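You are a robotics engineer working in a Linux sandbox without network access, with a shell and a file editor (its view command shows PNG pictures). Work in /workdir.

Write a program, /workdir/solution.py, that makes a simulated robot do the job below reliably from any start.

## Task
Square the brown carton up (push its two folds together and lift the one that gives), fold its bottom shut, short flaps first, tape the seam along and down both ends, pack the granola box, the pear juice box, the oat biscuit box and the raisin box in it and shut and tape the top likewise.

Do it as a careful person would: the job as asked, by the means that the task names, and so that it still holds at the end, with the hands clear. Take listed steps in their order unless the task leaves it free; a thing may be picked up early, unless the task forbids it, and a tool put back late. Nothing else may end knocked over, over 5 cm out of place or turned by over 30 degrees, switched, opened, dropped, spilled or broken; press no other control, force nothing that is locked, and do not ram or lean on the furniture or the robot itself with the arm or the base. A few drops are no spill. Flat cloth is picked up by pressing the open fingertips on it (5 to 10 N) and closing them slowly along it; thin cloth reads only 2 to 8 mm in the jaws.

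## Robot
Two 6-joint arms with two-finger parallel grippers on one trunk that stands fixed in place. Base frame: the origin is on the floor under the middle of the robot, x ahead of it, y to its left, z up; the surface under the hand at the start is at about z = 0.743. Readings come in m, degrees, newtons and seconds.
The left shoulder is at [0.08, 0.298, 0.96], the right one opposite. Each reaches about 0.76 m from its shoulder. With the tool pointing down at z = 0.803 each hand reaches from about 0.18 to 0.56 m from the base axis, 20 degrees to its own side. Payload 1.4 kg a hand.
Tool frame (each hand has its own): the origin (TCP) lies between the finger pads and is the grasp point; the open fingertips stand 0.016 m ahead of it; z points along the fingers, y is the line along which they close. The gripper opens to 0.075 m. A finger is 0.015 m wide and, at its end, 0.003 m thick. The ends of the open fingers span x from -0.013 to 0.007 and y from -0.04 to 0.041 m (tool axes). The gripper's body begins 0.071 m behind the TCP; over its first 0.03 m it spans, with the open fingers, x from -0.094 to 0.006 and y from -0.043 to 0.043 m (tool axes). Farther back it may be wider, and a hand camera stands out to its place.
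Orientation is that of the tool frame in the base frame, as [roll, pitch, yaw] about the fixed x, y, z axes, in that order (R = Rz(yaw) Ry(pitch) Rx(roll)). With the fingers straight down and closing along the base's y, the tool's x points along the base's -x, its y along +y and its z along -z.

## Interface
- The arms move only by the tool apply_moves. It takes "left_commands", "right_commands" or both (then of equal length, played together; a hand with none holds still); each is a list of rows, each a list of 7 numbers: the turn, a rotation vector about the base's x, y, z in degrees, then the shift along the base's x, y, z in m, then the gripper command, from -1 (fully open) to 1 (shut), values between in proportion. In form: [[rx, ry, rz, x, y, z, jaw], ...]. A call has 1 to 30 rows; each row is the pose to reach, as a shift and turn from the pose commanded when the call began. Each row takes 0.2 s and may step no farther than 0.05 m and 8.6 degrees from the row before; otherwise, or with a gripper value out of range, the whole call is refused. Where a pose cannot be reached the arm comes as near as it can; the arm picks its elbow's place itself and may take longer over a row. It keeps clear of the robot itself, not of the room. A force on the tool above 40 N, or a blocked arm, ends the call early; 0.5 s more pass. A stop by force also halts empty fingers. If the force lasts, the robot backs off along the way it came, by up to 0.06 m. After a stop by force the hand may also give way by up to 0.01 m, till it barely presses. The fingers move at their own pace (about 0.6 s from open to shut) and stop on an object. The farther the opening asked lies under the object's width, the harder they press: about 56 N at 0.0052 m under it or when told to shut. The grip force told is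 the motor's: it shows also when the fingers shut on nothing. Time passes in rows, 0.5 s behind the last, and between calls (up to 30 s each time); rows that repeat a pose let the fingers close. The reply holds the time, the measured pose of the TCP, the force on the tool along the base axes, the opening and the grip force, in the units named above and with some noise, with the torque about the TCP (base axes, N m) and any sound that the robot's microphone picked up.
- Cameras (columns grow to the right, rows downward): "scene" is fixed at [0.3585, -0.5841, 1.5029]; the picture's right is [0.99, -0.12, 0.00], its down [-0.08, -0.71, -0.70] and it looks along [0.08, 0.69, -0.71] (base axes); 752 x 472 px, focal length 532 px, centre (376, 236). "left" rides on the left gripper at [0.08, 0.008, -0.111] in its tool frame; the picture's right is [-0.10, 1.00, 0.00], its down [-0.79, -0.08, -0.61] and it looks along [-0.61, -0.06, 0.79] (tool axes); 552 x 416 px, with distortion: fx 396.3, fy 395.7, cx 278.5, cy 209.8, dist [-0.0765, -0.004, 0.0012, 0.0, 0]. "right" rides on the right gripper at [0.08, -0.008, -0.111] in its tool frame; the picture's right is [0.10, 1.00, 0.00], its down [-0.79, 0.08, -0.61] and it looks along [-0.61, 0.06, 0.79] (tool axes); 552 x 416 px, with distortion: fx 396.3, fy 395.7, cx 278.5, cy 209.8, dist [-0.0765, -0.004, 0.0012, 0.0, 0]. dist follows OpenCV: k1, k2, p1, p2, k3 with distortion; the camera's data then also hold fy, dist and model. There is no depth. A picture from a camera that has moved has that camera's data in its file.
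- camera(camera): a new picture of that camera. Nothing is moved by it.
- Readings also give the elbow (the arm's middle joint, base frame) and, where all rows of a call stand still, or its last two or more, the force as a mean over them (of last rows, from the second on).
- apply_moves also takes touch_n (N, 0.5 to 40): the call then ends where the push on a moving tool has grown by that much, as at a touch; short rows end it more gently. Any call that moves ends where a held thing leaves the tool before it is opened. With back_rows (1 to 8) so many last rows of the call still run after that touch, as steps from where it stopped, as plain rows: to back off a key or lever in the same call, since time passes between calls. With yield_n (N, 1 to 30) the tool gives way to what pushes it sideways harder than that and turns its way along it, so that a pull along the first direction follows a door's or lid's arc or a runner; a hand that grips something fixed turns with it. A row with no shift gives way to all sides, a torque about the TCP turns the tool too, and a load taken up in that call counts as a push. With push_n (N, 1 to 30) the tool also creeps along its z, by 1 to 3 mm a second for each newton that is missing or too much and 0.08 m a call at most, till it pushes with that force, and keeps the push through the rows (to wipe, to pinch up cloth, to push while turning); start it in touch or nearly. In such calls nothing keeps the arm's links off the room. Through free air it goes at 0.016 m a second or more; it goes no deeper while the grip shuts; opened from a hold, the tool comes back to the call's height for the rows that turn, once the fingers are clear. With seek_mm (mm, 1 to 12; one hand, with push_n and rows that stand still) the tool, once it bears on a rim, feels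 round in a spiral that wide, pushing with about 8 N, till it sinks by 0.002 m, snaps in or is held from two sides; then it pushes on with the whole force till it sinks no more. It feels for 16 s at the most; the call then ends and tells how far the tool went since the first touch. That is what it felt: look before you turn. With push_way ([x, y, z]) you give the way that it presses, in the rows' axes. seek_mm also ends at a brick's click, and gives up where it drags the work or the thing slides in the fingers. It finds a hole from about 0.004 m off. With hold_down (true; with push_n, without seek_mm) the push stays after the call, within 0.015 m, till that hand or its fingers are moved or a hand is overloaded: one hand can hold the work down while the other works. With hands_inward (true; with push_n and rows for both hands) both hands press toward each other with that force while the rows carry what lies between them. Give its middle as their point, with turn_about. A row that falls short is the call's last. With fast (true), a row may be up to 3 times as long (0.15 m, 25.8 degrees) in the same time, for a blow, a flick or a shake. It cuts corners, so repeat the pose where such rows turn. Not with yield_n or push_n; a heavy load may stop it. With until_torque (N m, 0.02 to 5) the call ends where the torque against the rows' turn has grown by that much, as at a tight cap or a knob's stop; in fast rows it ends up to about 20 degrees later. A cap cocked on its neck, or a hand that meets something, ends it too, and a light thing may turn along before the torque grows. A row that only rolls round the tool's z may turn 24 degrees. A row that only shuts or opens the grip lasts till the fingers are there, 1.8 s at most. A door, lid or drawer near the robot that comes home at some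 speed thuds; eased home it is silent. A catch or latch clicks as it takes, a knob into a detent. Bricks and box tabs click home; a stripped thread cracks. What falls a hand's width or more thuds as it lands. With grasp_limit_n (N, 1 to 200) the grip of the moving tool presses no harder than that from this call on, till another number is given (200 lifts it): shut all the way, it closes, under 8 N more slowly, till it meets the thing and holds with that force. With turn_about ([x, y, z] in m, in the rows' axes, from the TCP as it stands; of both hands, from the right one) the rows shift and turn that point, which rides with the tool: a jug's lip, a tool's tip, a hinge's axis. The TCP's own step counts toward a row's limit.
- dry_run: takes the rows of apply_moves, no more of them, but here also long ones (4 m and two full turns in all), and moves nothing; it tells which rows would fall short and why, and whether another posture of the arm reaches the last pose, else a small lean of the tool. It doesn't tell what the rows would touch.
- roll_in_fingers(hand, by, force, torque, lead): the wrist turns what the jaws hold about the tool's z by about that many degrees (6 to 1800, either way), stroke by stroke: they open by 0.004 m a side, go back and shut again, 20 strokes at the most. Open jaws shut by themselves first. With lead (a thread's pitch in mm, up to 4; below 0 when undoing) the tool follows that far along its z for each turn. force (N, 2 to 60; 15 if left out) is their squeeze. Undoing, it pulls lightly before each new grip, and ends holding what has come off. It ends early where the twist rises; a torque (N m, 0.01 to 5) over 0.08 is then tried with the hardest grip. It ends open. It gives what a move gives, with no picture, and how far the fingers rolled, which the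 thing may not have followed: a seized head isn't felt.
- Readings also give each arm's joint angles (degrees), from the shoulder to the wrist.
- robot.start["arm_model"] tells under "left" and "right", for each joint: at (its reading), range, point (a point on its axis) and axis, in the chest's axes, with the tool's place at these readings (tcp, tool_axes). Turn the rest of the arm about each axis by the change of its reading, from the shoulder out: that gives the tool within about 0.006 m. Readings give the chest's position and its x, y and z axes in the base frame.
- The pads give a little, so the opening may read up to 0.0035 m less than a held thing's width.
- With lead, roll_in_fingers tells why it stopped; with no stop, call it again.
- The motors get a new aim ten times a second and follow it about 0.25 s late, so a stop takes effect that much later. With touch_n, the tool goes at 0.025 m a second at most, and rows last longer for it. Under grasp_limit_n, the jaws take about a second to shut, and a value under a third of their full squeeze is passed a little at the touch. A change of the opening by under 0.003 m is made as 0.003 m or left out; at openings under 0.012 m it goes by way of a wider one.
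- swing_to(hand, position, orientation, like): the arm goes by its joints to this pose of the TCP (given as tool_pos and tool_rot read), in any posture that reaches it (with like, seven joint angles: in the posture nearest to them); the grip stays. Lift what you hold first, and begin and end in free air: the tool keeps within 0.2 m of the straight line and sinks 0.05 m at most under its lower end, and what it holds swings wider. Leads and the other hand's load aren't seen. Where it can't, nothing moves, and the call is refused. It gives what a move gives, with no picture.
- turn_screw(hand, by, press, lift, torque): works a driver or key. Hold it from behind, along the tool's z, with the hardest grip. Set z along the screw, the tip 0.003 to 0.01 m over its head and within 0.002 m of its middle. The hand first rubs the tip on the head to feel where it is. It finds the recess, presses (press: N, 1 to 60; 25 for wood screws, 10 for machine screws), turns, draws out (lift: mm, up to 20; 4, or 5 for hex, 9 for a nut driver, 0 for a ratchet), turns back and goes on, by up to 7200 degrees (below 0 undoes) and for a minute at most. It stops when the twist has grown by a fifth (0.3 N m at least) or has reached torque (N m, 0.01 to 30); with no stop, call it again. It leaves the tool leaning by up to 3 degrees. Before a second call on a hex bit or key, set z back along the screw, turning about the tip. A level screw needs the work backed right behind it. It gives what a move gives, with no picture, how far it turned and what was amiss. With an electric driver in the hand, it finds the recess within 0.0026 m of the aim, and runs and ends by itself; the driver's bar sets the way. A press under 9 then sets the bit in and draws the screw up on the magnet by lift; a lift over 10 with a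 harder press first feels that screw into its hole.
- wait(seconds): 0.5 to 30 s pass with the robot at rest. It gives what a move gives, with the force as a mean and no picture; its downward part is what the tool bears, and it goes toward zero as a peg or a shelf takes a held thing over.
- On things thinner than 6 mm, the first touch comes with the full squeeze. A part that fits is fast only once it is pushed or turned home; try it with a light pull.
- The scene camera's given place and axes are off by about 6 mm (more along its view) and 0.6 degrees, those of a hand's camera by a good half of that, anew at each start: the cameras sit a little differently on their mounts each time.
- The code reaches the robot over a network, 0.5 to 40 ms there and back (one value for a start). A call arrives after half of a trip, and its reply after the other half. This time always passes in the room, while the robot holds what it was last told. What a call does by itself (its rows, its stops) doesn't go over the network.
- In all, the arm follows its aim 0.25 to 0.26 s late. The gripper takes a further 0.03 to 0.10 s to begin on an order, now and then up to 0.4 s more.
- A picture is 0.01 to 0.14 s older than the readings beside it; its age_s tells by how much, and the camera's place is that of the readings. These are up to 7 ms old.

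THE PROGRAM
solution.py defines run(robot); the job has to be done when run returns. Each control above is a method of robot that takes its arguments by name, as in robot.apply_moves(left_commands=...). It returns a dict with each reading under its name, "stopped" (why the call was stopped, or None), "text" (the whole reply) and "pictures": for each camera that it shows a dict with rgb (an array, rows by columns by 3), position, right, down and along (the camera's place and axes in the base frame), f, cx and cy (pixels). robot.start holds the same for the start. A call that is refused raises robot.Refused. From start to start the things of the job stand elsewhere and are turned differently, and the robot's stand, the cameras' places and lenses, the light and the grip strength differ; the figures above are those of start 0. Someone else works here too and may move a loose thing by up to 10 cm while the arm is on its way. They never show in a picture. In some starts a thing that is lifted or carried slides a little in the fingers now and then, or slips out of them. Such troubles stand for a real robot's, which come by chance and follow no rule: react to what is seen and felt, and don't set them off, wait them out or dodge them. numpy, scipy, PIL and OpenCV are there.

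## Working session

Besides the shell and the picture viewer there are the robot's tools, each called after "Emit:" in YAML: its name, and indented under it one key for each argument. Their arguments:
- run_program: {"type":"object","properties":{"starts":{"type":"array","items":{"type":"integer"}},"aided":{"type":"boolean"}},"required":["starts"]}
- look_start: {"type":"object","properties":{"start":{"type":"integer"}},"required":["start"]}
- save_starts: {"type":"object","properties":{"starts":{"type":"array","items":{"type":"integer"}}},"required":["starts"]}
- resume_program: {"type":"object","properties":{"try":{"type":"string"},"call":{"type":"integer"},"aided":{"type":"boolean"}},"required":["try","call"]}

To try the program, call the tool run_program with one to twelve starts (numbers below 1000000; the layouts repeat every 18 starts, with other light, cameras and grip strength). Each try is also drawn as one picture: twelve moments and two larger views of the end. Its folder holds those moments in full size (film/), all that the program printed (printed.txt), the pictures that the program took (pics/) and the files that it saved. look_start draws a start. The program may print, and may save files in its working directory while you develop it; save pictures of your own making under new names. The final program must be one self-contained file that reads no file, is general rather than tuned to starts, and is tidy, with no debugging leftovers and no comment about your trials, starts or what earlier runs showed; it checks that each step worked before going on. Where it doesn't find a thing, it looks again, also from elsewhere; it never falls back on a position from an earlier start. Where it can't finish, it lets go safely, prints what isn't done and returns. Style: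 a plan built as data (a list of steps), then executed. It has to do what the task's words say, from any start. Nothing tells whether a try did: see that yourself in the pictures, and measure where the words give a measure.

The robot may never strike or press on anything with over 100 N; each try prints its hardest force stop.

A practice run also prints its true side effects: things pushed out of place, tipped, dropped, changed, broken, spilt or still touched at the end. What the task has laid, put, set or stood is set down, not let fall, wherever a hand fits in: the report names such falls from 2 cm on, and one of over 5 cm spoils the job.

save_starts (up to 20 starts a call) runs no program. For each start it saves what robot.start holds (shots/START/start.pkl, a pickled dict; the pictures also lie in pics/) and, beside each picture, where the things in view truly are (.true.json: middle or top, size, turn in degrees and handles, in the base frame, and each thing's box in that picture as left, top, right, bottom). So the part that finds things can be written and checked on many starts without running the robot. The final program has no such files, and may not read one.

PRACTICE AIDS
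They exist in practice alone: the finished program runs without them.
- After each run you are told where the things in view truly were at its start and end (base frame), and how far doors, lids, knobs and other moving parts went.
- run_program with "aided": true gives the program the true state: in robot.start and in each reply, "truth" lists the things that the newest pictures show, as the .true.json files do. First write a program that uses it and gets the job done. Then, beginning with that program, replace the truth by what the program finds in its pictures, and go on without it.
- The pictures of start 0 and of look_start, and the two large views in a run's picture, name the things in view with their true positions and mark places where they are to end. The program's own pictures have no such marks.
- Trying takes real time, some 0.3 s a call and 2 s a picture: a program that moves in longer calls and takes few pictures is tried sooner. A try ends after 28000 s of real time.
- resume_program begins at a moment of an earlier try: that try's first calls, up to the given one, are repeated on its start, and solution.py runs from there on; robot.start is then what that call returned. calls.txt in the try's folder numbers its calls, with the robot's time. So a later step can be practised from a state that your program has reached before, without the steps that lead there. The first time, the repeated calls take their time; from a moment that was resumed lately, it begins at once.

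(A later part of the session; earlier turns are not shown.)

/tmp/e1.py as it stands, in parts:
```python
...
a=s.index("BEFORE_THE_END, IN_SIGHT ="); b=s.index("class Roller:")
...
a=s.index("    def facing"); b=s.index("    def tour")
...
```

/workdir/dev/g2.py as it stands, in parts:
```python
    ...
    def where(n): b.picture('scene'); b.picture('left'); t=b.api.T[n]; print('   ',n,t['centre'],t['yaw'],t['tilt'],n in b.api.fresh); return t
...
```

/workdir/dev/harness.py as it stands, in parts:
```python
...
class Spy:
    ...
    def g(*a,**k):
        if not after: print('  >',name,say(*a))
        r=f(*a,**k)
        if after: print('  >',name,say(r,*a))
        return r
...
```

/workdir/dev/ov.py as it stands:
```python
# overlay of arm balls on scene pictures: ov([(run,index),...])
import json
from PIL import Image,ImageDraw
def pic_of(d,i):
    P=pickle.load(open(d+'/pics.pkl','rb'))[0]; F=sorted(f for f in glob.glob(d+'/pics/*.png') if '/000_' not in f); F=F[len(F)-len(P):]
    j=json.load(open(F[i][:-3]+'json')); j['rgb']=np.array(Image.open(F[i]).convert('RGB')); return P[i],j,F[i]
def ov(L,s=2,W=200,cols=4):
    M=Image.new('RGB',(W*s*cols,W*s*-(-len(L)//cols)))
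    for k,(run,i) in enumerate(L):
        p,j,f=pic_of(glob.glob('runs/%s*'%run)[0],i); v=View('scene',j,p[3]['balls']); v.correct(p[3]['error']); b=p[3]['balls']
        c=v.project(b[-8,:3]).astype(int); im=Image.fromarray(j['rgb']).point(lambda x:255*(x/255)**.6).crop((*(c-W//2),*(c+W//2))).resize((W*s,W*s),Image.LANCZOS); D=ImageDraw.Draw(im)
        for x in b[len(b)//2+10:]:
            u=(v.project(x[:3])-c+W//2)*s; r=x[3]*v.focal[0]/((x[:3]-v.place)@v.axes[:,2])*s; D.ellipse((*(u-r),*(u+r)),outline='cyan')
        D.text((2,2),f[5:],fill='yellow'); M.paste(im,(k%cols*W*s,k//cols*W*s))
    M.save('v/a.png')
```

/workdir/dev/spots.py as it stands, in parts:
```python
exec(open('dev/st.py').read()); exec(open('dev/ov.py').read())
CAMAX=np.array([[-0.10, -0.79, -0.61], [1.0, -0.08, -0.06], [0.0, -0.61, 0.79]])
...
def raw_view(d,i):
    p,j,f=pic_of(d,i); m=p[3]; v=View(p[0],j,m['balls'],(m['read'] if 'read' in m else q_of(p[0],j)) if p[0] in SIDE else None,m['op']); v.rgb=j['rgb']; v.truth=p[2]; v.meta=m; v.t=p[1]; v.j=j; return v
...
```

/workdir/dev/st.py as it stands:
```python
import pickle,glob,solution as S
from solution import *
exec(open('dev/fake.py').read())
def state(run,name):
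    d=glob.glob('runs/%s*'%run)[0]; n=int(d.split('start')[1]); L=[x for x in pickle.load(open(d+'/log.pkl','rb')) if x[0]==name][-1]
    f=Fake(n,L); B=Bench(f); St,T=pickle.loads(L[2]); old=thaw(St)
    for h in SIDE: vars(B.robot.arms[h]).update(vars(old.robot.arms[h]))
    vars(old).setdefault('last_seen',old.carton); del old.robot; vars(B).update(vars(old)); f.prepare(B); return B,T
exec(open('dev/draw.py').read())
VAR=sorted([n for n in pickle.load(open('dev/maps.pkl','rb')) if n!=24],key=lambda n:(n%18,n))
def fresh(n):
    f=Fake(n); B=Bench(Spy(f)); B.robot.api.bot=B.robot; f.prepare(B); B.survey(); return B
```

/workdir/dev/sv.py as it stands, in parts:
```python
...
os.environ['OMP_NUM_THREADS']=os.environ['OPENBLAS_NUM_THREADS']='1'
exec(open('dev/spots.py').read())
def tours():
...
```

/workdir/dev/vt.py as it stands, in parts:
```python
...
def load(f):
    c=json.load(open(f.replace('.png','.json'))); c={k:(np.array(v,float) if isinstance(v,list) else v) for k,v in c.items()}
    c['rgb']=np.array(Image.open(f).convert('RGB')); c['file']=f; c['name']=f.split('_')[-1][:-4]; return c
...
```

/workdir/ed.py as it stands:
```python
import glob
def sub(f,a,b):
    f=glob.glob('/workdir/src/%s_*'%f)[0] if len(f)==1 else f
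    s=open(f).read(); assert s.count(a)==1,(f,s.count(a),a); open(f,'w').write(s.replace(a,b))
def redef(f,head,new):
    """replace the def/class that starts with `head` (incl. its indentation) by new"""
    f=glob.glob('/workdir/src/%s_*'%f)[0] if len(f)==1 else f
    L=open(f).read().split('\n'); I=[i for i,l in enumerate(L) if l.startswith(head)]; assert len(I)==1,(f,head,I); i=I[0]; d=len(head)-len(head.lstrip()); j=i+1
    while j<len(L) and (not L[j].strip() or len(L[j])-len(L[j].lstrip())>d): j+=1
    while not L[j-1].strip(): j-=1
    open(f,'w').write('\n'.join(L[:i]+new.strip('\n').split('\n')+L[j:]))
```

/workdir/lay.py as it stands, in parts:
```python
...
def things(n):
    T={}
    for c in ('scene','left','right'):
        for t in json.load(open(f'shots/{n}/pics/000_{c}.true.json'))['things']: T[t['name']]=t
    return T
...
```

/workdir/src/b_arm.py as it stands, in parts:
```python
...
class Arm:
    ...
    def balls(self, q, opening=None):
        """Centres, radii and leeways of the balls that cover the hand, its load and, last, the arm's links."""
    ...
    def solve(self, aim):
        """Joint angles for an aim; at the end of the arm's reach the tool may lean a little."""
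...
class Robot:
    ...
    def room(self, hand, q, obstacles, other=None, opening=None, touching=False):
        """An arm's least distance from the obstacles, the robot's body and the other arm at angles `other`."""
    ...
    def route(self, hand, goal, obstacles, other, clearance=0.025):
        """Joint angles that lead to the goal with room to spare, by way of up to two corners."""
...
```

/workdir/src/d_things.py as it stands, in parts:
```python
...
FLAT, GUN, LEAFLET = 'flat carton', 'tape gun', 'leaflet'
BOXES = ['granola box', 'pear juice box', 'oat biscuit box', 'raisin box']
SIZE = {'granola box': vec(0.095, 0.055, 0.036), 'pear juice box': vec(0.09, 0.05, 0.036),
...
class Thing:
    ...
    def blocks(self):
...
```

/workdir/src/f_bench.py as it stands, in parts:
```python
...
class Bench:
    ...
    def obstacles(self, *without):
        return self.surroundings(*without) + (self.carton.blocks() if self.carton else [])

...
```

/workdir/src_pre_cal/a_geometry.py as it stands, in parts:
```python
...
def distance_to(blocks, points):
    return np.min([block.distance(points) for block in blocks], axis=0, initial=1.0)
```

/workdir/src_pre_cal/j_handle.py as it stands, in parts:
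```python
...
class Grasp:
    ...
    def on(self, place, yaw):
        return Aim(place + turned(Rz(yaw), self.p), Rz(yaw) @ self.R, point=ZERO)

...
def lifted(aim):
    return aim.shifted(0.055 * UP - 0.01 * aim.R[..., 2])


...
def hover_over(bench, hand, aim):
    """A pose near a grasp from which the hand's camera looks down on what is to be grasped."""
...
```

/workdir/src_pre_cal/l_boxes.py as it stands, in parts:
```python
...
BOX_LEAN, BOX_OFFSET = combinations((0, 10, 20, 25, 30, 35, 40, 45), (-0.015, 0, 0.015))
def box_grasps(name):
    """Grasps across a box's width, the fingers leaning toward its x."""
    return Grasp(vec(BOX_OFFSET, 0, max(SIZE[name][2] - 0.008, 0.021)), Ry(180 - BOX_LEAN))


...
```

View /workdir/v/a.png

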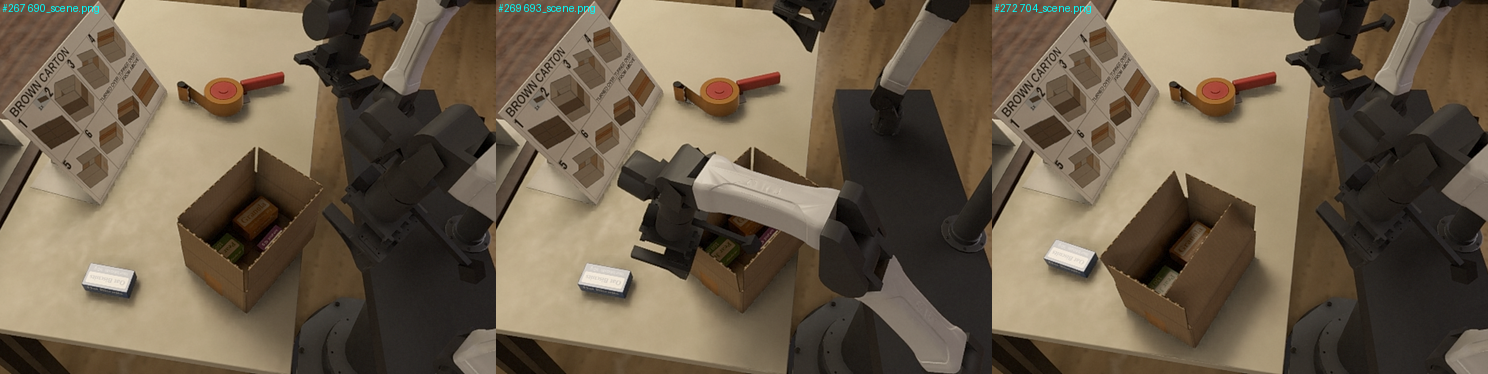

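```bash
cd /workdir && python3 - <<'EOF'
import pickle,numpy as np
np.set_printoptions(precision=3,suppress=True)
for L in pickle.load(open('runs/090_start16/log.pkl','rb')):
    if L[0] in('fail4',):
        S,T=pickle.loads(L[2]); r=S['robot']; print(r['reply']['text']); a=r['arms']['left']; print(a['q'],a['trim'],a['drag'],a['command']['p'])
st=pickle.load(open('shots/16/start.pkl','rb'))
for j in st['arm_model']['left']['joints'] if 'joints' in st['arm_model']['left'] else st['arm_model']['left'].items(): print(j)
EOF
ls runs/090_start16 runs/090_start16/film; ls runs/090_start16/pics | tail -3
```

```text
time_s: 1027.9
left_tool_pos: [0.7384, 0.0355, 0.8954]
left_tool_rot: [-164.6, 65.1, -179.9]
left_wrist_force: [-2.8, 2.1, 20.1]
left_mean force: [-2.8, 2.51, 20.54]
left_torque: [0.74, 1.47, -0.21]
left_opening: 0.0746
left_grip_force: 0.0
left_joint angles: [21.8, 74.3, 0.0, 29.2, 10.6, 94.6, 9.1]
left_elbow: [0.3141, 0.1979, 1.0309]
right_tool_pos: [0.2409, -0.3714, 1.0707]
right_tool_rot: [-179.3, 14.2, 160.1]
right_wrist_force: [0.7, 1.5, 2.0]
right_mean force: [0.88, 0.82, 1.76]
right_torque: [0.0, -0.03, 0.07]
right_opening: 0.075
right_grip_force: 0.0
right_joint angles: [-21.0, -16.1, 0.0, 96.2, 85.6, 90.4, -1.0]
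right_elbow: [0.011, -0.2809, 1.2139]
left joints allow a turn about the tool's z of: [130.0, -100.0]
chest position: [-0.0006, 0.0, 0.9599]
chest axes: [[1.0, 0.0, 0.0005], [0.0, 1.0, 0.0], [-0.0005, 0.0, 1.0]]
[-22.38   80.021  34.544  21.615  -6.802 -10.664] [-0.42   2.     0.     0.     2.696 -0.902] [ 0.35   1.816 -0.95  -0.75   0.6    0.104] [0.666 0.051 0.72 ]
('at', [-20.74, 26.13, 0.0, 79.05, 74.11, 90.52, -20.05])
('range', [[-148.0, 173.0], [-88.0, 118.0], [0.0, 0.0], [2.0, 175.0], [-88.0, 88.0], [2.0, 178.0], [-118.0, 118.0]])
('point', [[0.06, 0.3, -0.0409], [0.0787, 0.3071, 0.0], [0.0787, 0.3071, 0.0], [0.1874, 0.3482, 0.237], [0.4233, 0.4375, 0.2308], [0.4611, 0.4519, 0.1573], [0.4244, 0.4383, 0.1215]])
('axis', [[0.0, 0.0, -1.0], [-0.3541, 0.9352, 0.0], [0.0, 0.0, 0.0], [-0.3541, 0.9352, 0.0], [-0.3541, 0.9352, 0.0], [0.9351, 0.3541, 0.0125], [-0.0085, -0.0128, 0.9999]])
('slides', [False, False, False, False, False, False, False])
('tcp', [0.3815, 0.4395, -0.0099])
('tool_axes', [[-0.9999, -0.012, -0.0086], [-0.0121, 0.9998, 0.0127], [0.0085, 0.0128, -0.9999]])
runs/090_start16:
calls.txt
film
film.png
log.pkl
out.txt
pics
pics.pkl
printed.txt
solution.py

runs/090_start16/film:
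00_0s.png
01_460s.png
02_670s.png
03_683s.png
04_745s.png
05_850s.png
06_912s.png
07_953s.png
08_1014s.png
09_1069s.png
10_1109s.png
11_1137s.png
745_right.png
746_scene.json
746_scene.png
```

```bash
cd /workdir && python3 - <<'EOF'
exec(open('ed.py').read())
sub('dev/st.py',"    vars(old).setdefault('last_seen',old.carton); del old.robot;","    vars(old.eyes).setdefault('faults',B.eyes.faults); del old.robot;")
exec(open('dev/spots.py').read())
B,T=state('090_start16','pack3'); r=B.robot; v=raw_view('runs/090_start16',267); print(v.camera,v.read.round(),r.room('left',v.read,B.obstacles()))
c,rad,_=r.arms['left'].balls(v.read); print((distance_to(B.carton.blocks(),c)-rad).round(3), c[11])
box=B.things['oat biscuit box']; g=box_grasps(box.name); i=np.where((BOX_LEAN==45)&(BOX_OFFSET<-.01))[0][0]; box=replace(box,yaw=-11.); aim=g[i].on(box.place,box.yaw)
h=hover_over(B,'left',aim); q0=r.arms['left'].solve(h); print('hover',h.p,q0,r.room('left',q0,B.obstacles()))
r.arms['left'].q=q0; q1=r.arms['left'].solve(lifted(aim)); w=r.route('left',q1,B.obstacles(box.name),r.arms['right'].q); print(np.round(w))
for a,b in zip(w,w[1:]): print(r.room('left',np.linspace(a,b,10),B.obstacles(box.name)))
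EOF
```

```text
left [-25.  49.  48.  70.  -2. -15.] -0.004471955418157139
[ 0.062  0.063  0.064  0.079  0.108 -0.004  0.009  0.03   0.068  0.091  0.109  0.075  0.112  0.16   0.143  0.208  0.201  0.194  0.192  0.198  0.227  0.251] [0.389 0.113 1.023]
hover [0.5   0.092 0.925] [-25.331  48.605  47.318  69.525  -3.673 -13.862] -0.0018338229139254637
[[-25.  49.  47.  70.  -4. -14.]
 [-19.  58.  42.  49. -10. -12.]
 [-23.  70.  40.  25.  -9.  -9.]
 [-23.  70.  40.  25.  -9.  -9.]]
[-0.002  0.01   0.017  0.027  0.038  0.04   0.037  0.036  0.038  0.042]
[0.042 0.037 0.034 0.033 0.032 0.03  0.029 0.027 0.025 0.023]
[0.023 0.023 0.023 0.023 0.023 0.023 0.023 0.023 0.023 0.023]
```

```bash
cd /workdir && cat src/h_*.py src/i_*.py
```

```text
# ---------------------------------------------------------------- squaring the carton and turning it

FOLDING_PLACE, TAPING_PLACE = (0.43, -0.06, 0), (0.43, -0.15, 46)      # x, y and yaw that suit the arms
PADDLE = vec(0.006, 0, 0.012)      # the narrow side of the shut fingertips
RUN_UP = 0.035                     # how far the right hand comes, pushing the carton up to the left one at the last
OUT_OF_SQUARE = 24                 # as much skew as the short flaps take out when they are folded


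def at_folds(flat, wall, force=0.0, gap=0.0):
    """Aims at both folds of a carton that lay flat, once its right wall has risen by an angle."""
    R = Rz(flat.yaw)
    left = flat.place + R @ vec(0, 0.207, 0)
    right = flat.place + R @ vec(0, -0.037 - gap - 0.17 * cos(wall), 0.17 * sin(wall))
    push = unit(left - right) * force
    paddle = R @ Rx(max(-25, 8 - 0.35 * wall)) @ Ry(-0.15 * wall) @ slant(0.2 * max(0, wall - 60) - 75, 90)
    wrist_roll = inverse('right', right - paddle @ PADDLE, paddle)[0][5]
    paddle = paddle @ Rz(np.clip(Q_MAX[5] - 11 - wrist_roll, -0.3 * wall, 0))
    return {'left': Aim(left, R @ slant(-65, 42, -70), -push * LEVEL - 7 * UP),
            'right': Aim(right - 0.006 * UP * min(1, wall / 8), paddle, push - 4 * UP * (wall == 0), PADDLE)}


def spring_open(robot, stages):
    """Push the folds together and lift the right one until the carton gives."""
    def span():
        return norm(robot.place('left') - robot.place('right'))

    robot.follow(stages(*((0, force) for force in np.linspace(0, 8, 14))), step=0.004)
    folds_report('closed')
    at_first = span()
    if at_first < 0.38:
        raise Failed('the fingertips miss the folds')
    for lift, force in ((8, 30), (12, 33), (16, 36)):
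        robot.follow(stages(*((lift, force - less) for less in (20, 10, 5, 2, 0))), step=0.01, rest=3)
        folds_report('pressed')
        robot.follow(stages((lift + 4, force - 4), (lift + 8, force - 10), (lift + 14, 15), (36, 10)), step=0.012)
        folds_report('raised')
        if span() < 0.33:
            raise Failed('a fingertip slips off its fold')
        if span() < at_first - 0.009:
            return
        print('      no give at', force)
        robot.follow(stages((20, 10), (0, 8)), step=0.012)
    raise Failed('the carton does not give')


def raise_walls(bench, flat):
    """Bring the lying carton's short walls upright, with the left fingertip as a stop at its lower fold."""
    robot, leftward = bench.robot, flat.R[:, 1]
    begin = 0 if bench.carton.flat else max(0, 80 + bench.carton.skew)
    rise = land_on_table(bench, at_folds(flat, begin, gap=RUN_UP))
    folds_report('landed')

    def stages(*schedule):
        return [{hand: aim.shifted(rise[hand] * (hand == 'left' or wall == 0), aim.force)
                 for hand, aim in at_folds(flat, wall, force).items()} for wall, force in schedule]

    if begin < 25:
        spring_open(robot, stages)
    else:
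        robot.follow(stages((begin, 3)), step=0.005)
    bench.carton = replace(flat.moved(0.085 * leftward), skew=10.0)
    robot.follow(stages(*((wall, 10 - 0.06 * wall) for wall in np.linspace(max(begin, 42), 100, 7))), step=0.012)
    robot.move(left=[robot.aim('left').shifted(away * leftward + up * UP) for away, up in ((0.02, 0.01), (0.05, 0.07), (0.15, 0.18))])


def set_creases(bench, flat):
    """Push the right wall well past upright and hold it there, so that it springs back to square."""
    robot, leftward = bench.robot, flat.R[:, 1]

    def paddle(wall, slide=0.025, force=ZERO):
        return replace(at_folds(flat.moved(slide * leftward), wall)['right'], force=force)

    robot.move(right=[paddle(105 + 35 * k ** 1.2, 0.04 * k - 0.015, -7 * UP) for k in np.linspace(0, 1, 5)], step=0.012, rest=25)
    bench.carton = replace(flat.moved(0.15 * leftward), skew=0.0)
    robot.move(right=[paddle(wall) for wall in np.linspace(135, 70, 5)], step=0.01)
    robot.move(right=robot.aim('right').shifted(0.03 * UP - 0.05 * leftward))


def flattened(carton):
    """Where a lying carton would be if it fell flat and were pushed a little to the left."""
    return replace(carton.moved((0.012 - WIDTH / 2 * (1 + sin(carton.skew))) * carton.R[:, 1]), skew=FOLDED_FLAT)


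def room_to_square(bench, carton):
    flat, leftward = flattened(carton), carton.R[:, 1]
    tube = replace(flat.moved(0.15 * leftward), skew=0.0)
    stages = [at_folds(flat, 0, gap=RUN_UP), *(at_folds(flat, wall) for wall in (0, 50, 100, 140))]
    spare = min(*(bench.robot.comfort(hand, [(stage[hand].shifted(-0.01 * UP), bench.surroundings()[1:]) for stage in stages], 0.0)[0]
                  for hand in SIDE), bench.free_round(flat.moved(0.09 * leftward), on_table=False), bench.free_round(tube))
    return spare if spare < 0 else min(spare, max(room_to_stand(bench, tube), 0.002))


def square_up(bench):
    if bench.carton.flat:
        bring_carton(bench, (0.45, -0.2, 0), room_to_square)
    if bench.carton.skew < -OUT_OF_SQUARE:
        flat = flattened(bench.carton)
        raise_walls(bench, flat)
        set_creases(bench, flat)
        bench.look((0.02, 6, 6, 2), [replace(bench.carton, skew=skew) for skew in (0.0, -15.0)] + [flat])
    if bench.carton.skew < -OUT_OF_SQUARE:
        raise Failed('the carton springs back')


def pinch_flap(bench, hand, before, pinch):
    robot = bench.robot
    robot.travel(bench.obstacles(), 0.05, **{OTHER[hand]: bench.resting(OTHER[hand]), hand: before})
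    robot.settle(hand)
    robot.move(step=0.015, **{hand: pinch})
    robot.grip(**{hand: 0.0})
    if not 0.001 < robot.opening(hand) < 0.01:
        robot.grip(**{hand: 0.05})
        raise Failed('the flap is not between the fingers')


def on_far_flap(carton, hand, pitch, out=0.0):
    """A hand's aim for pinching the far long flap; its fingers are pitched as if the carton were."""
    side = SIDE[hand]
    return Aim(carton.at(WIDTH / 2, -0.06 * side, HEIGHT / 2 + FLAP - 0.022 + out),
               Rz(carton.yaw) @ Ry(pitch) @ Rx(30 * side) @ Rz(90 * side), point=ZERO)


def raising(hand, lying, standing):
    """A hand's aims for standing the carton up: before the pinch, along the arc, down, and after it."""
    start, end, z = on_far_flap(lying, hand, 103), on_far_flap(standing, hand, 169), lying.place[2]
    aims = [on_far_flap(lying, hand, 110, 0.05).shifted(0.008 * UP)]
    for k in np.linspace(0, 1, 9):
        p = (start.p + (end.p - 0.027 * standing.R[:, 0] - start.p) * k * k) * LEVEL
        aims.append(replace(start.toward(end, k), p=p + (z + (end.p[2] - z) * sin(70 * k) + (start.p[2] - z) * cos(70 * k)) * UP))
    return aims + [end.shifted(-0.007 * standing.R[:, 0]),
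                   on_far_flap(standing, hand, 160).shifted(standing.R @ vec(-0.027, 0.05 * SIDE[hand], 0.06))]


def plan_raising(bench, lying):
    """The room to spare, the hand that stands the carton up, and where: as near as may be to where it is folded."""
    nearest, best = replace(lying.moved(-0.03 * direction(lying.yaw)), tip=0.0), (-1.0, None, None)
    for share, (hand, x, y) in itertools.product((1, 0.5, 0), (('right', 0.41, -0.07), ('left', 0.38, 0.01))):
        standing = nearest.toward(replace(nearest, place=vec(x, y, bench.z), yaw=0.0), share, share)
        stages = [(aim, bench.surroundings()) for aim in raising(hand, lying, standing)[::2]]
        spare = min(bench.free_round(standing), bench.free_round(replace(lying.toward(standing, 0.4, 0.4), tip=lying.tip)) + 0.005,
                    bench.robot.comfort(hand, stages, 0.05)[0])
        best = max(best, (spare, hand, standing), key=lambda option: option[0])
        if spare > 0.016:
            break
    return best


def room_to_stand(bench, lying):
    return plan_raising(bench, lying)[0]


def stand_up(bench):
    """Lift the lying carton by its upper flap until it stands with that end up."""
    robot = bench.robot
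    if bench.carton.tip:
        bring_carton(bench, (bench.carton.place[0], -0.07, 0), room_to_stand)
        _, hand, standing = plan_raising(bench, bench.carton)
        before, pinch, *arc, down, after = raising(hand, bench.carton, standing)
        pinch_flap(bench, hand, before, pinch)
        robot.relax(hand)
        bench.carton = standing
        robot.move(turn=5, step=0.02, rest=0, **{hand: arc})
        robot.move(step=0.008, rest=2, **{hand: down})
        robot.grip(**{hand: 0.05})
        robot.move(**{hand: after})
        bench.look()
    if bench.carton.tip:
        raise Failed('the carton still lies on its side')


# ---------------------------------------------------------------- folding the flaps

BENT, CREASED = 14, 40            # least angles at which a flap rests once it has been bent, and folded right down


def against_flap(carton, name, tool, angle, radius=0.074, force=0.0, gap=0.0):
    """A tool's aim on a flap that stands at an angle; the tool's own p shifts it along the crease."""
    spot, normal = carton.on_flap(name, angle, radius)
    return tool.shifted(spot + (0.002 + gap) * normal, -force * normal)


def fold_against(bench, hand, name, tool, brace):
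    """Fold a flap, pushing harder where it sticks, while the other hand takes up the push at the aim `brace`."""
    robot, carton, other = bench.robot, bench.carton, OTHER[hand]
    crease, outward = carton.on_flap(name, 0, 0)
    angle, radius, force, slid = carton.flaps[name], 0.069, 4.5, ZERO
    for _ in range(15):
        aim = against_flap(carton, name, tool, angle + 10 + angle / 12, radius, force)
        robot.move(step=0.008, **{hand: aim.shifted(slid, aim.force), other: replace(brace, force=brace.force - aim.force * LEVEL)})
        slid = ((robot.place(other) - brace.p) @ outward) * outward
        tip = robot.place(hand) - crease - slid
        gained = angle_of(tip[2], -tip @ outward) - angle
        angle, force = angle + gained, np.clip(force + (8 - gained) / 4, 4, 11)
        wanted = np.interp(angle, (32, 52), (0.071, 0.06))
        radius = np.clip(radius + 0.7 * (wanted - math.hypot(tip[2], tip @ outward)), 0.046, 0.08)
        peek(bench, 'scene', 'left'); tips(bench, angle, force, radius * 1000)
        if angle > 56:
            bench.carton = carton.moved(slid).folded(**{name: 50.0})
            return bench.carton
    raise Failed(f'the {name} flap does not fold')


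def crease_pinch(bench, carton, name):
    """The room to spare, the hand, and its aims for bending a flap by a pinch: before, at each angle, and after."""
    lean, along, roll = combinations(range(-70, 71, 10), (-0.6, -0.36, -0.12, 0.12, 0.36, 0.6), (0, 180))
    carton = replace(carton.shut() if name in LONG_FLAPS else carton, skew=0.0)
    options = []
    for hand in SIDE:
        tests = []
        for angle, radius in ((0, 0.115), (0, 0.073), (12, 0.073), (25, 0.073), (38, 0.073), (50, 0.073), (25, 0.115)):
            spot, normal = carton.on_flap(name, angle, radius)
            aims = Aim(spot - CARD / 2 * normal + along[:, None] * (carton.R @ carton.wall(name)[2]),
                       carton.R @ Rz(WALLS[name] - 90) @ Rx(angle) @ Ry(180 - lean) @ Rz(roll), point=ZERO)
            tests.append((aims, bench.surroundings() + carton.folded(**{name: angle}).blocks()))
        spare = bench.robot.comfort(hand, tests, 0.03)
        merit = np.minimum(spare, 0.015) - np.abs(along) / 200 - np.abs(lean) / 30000
        options.append((merit.max(), spare[merit.argmax()], hand, [aims[merit.argmax()] for aims, _ in tests]))
    return max(options, key=lambda option: option[0])[1:]


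def astride(carton, hand, roll):
    """An open hand astride the near long flap: its inner finger meets a short flap, the outer one, as it rolls, the long."""
    side = SIDE[hand]
    return Aim((roll / 4200 - 0.053) * carton.R[:, 0], carton.R @ slant(-68 * side, 21 + roll / 14, -roll * side),
               point=vec(-0.003, side * (FULL_OPENING / 2 + 0.002), 0.014))


def against_short_flaps(carton, roll, *where, **how):
    return {hand: against_flap(carton, hand, astride(carton, hand, roll), *where, **how) for hand in SIDE}


def room_for_short_flaps(bench, carton):
    marks = [(15, 0, 0.074, 0, 0.04), (15, 0, 0.01, 0, 0.012), (15, 80), (15, 108, 0.05), (85, 114, 0.05), (85, 95, 0.05)]
    stages = [against_short_flaps(carton, *mark) for mark in marks]
    stages[-1] = each(stages[-1], lambda aim: aim.shifted(-0.1 * aim.R[:, 2]))
    return min(bench.robot.comfort(hand, [(stage[hand], bench.surroundings()) for stage in stages], FULL_OPENING)[0]
               for hand in SIDE) - 0.015


def break_crease(bench, name, usual):
    """Bend a flap for the first time. It is pinched, as the push that this takes would slip off or shear the carton."""
    robot = bench.robot
    bring_carton(bench, usual, lambda scene, carton: crease_pinch(scene, carton, name)[0] + 0.005)
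    _, hand, (before, *arc, after) = crease_pinch(bench, bench.carton, name)
    pinch_flap(bench, hand, before, arc[0])
    robot.move(step=0.01, turn=5, rest=10, **{hand: arc[1:]})
    peek(bench, 'scene', hand); tips(bench)
    bench.carton = bench.carton.folded(**{name: 25.0})
    robot.move(rest=0, **{hand: arc[3:1:-1]})
    robot.grip(**{hand: 0.04})
    robot.move(**{hand: after})
    bench.look((0.015, 5, 4, 8), flaps=[name])
    if bench.carton.flaps[name] < BENT:
        raise Failed(f'the {name} flap does not bend')


def fold_short_flaps(bench):
    """Fold both short flaps in; then roll the hands, so that the near long flap comes over and keeps them down."""
    robot = bench.robot
    for name in SIDE:
        if bench.carton.flaps[name] < BENT:
            break_crease(bench, name, FOLDING_PLACE)
    bring_carton(bench, FOLDING_PLACE, room_for_short_flaps)
    robot.travel(bench.obstacles(), FULL_OPENING, **against_short_flaps(bench.carton, 15, 0, gap=0.04))
    both = functools.partial(against_short_flaps, bench.carton)
    robot.settle(*SIDE)
    robot.move(rest=0, **both(15, 0, 0.07, gap=0.012))
    peek(bench, 'scene', 'left')
    robot.follow([both(15, angle, 0.068 - angle / 5000, min(6, angle / 7 - 2.5)) for angle in range(18, 109, 18)], step=0.01)
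    peek(bench, 'scene', 'left'); tips(bench)
    robot.follow([both(roll, angle, 0.049, 7) for roll, angle in ((40, 108), (70, 110), (85, 114))], step=0.01, turn=5)
    robot.grip(left=0.04, right=0.04)
    robot.wait(2.5)
    peek(bench, 'scene', 'left', 'right')
    robot.grip(left=FULL_OPENING, right=FULL_OPENING)
    robot.follow([both(85, 95, 0.05), each(both(85, 95, 0.05), lambda aim: aim.shifted(-0.1 * aim.R[:, 2]))], step=0.012)
    bench.carton = bench.carton.folded(left=86.0, right=86.0, near=28.0)
    bench.look((0.015, 5, 2, 10), flaps=WALLS)
    if min(bench.carton.flaps[hand] for hand in SIDE) < 70:
        raise Failed('the short flaps do not stay down')


def long_flap_tools(bench, carton):
    """The room to spare and each hand's posture: shut left fingertips on the far side, open right ones on the near.

    The upper right finger pushes the near flap down, and the lower one ends up in front of the near wall.
    """
    swivel, dip, roll = combinations(range(-75, 76, 15), range(15, 66, 10), range(-90, 91, 30))
    aside, steep = combinations(range(-20, 21, 10), (52, 58, 64))
    choices = {'left': (Aim(ZERO, slant(carton.yaw + 180 + swivel, dip, roll)), np.abs(swivel) + np.abs(dip - 35)),
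               'right': (Aim(ZERO, slant(carton.yaw + aside, steep, 90), point=TIP + 0.039 * EY), np.abs(aside) + np.abs(steep - 58))}
    tools, least, other = {}, 1.0, None
    for hand, name in (('right', 'near'), ('left', 'far')):
        candidates, awkward = choices[hand]
        tests = [(against_flap(carton, name, candidates, angle, radius),
                  bench.surroundings() + carton.folded(near=angle, far=angle).blocks(), other)
                 for angle, radius in ((0, 0.0 if hand == 'left' else 0.074), (0, 0.074), (50, 0.074), (90, 0.06))]
        spare = bench.robot.comfort(hand, tests, FULL_OPENING * (hand == 'right'))
        best = np.argmax(np.minimum(spare, 1.5 * ENOUGH) - awkward / 30000)
        tools[hand], least, other = candidates[best], min(least, spare[best]), bench.robot.arms[hand].joints(tests[-1][0][best])[0]
    return least, tools


def room_to_close(bench, carton):
    spare = room_to_tape(bench, carton)
    return spare if spare < 0 else min(spare, long_flap_tools(bench, carton)[0])


def press_long_flaps(bench, names):
    """Fold the near long flap right down and, if it is named too, the far one while the near one is held."""
    robot, flaps = bench.robot, bench.carton.flaps
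    tools = long_flap_tools(bench, bench.carton)[1]

    def near(*where, **how):
        return against_flap(bench.carton, 'near', tools['right'], *where, **how)

    def far(*where, **how):
        return against_flap(bench.carton, 'far', tools['left'], *where, **how)

    robot.grip(left=0.0, right=FULL_OPENING)
    robot.travel(bench.obstacles(), left=far(0, 0, gap=0.03), right=near(flaps['near'], gap=0.03))
    robot.move(step=0.012, left=far(0, 0, gap=0.01), right=near(flaps['near'], gap=0.012))
    robot.settle(*SIDE)
    fold_against(bench, 'right', 'near', tools['right'], far(0, 0))
    robot.move(step=0.008, rest=0, right=near(90, 0.049, 10), left=far(0, 0, gap=0.006))
    robot.move(step=0.015, rest=0, right=near(90, 0.064, 10), left=far(0, 0.02, gap=0.015))
    pressing = {'right': functools.partial(near, radius=0.058)}
    if 'far' in names:
        robot.move(step=0.015, left=far(flaps['far'], gap=0.012))
        robot.settle('left')
        peek(bench, 'scene', 'left'); tips(bench)
        fold_against(bench, 'left', 'far', tools['left'], robot.aim('right'))
        robot.move(step=0.008, left=far(90, 0.066, 9), right=near(90, 0.06, 9))
        pressing['left'] = functools.partial(far, radius=0.068)
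    robot.wait(2.5)
    peek(bench, 'scene', 'left', 'right'); tips(bench)
    robot.relax(*SIDE)
    robot.follow([each(pressing, lambda aim_at: aim_at(angle)) for angle in range(90, 10, -15)])
    bench.carton = bench.carton.folded(left=88.0, right=88.0)
    bench.look((0.015, 5, 2, 8), flaps=names)
    if min(bench.carton.flaps[name] for name in names) < CREASED:
        raise Failed('a long flap springs back')


def fold_long_flaps(bench):
    """The near long flap goes first, as it keeps the short ones out of the way of the far one."""
    bring_carton(bench, TAPING_PLACE, room_to_close)
    if bench.carton.flaps['far'] < BENT:
        press_long_flaps(bench, ['near'])
        break_crease(bench, 'far', TAPING_PLACE)
    press_long_flaps(bench, LONG_FLAPS)
```

```bash
cd /workdir && wc -l src/*.py
```

```text
   118 src/a_geometry.py
   388 src/b_arm.py
   199 src/c_view.py
   276 src/d_things.py
   110 src/e_carton.py
   147 src/f_bench.py
   102 src/g_shift.py
   170 src/h_square.py
   183 src/i_fold.py
   118 src/j_handle.py
   219 src/k_tape.py
   101 src/l_boxes.py
    63 src/m_station.py
   136 src/n_pack.py
    91 src/y_plan.py
  2421 total
```

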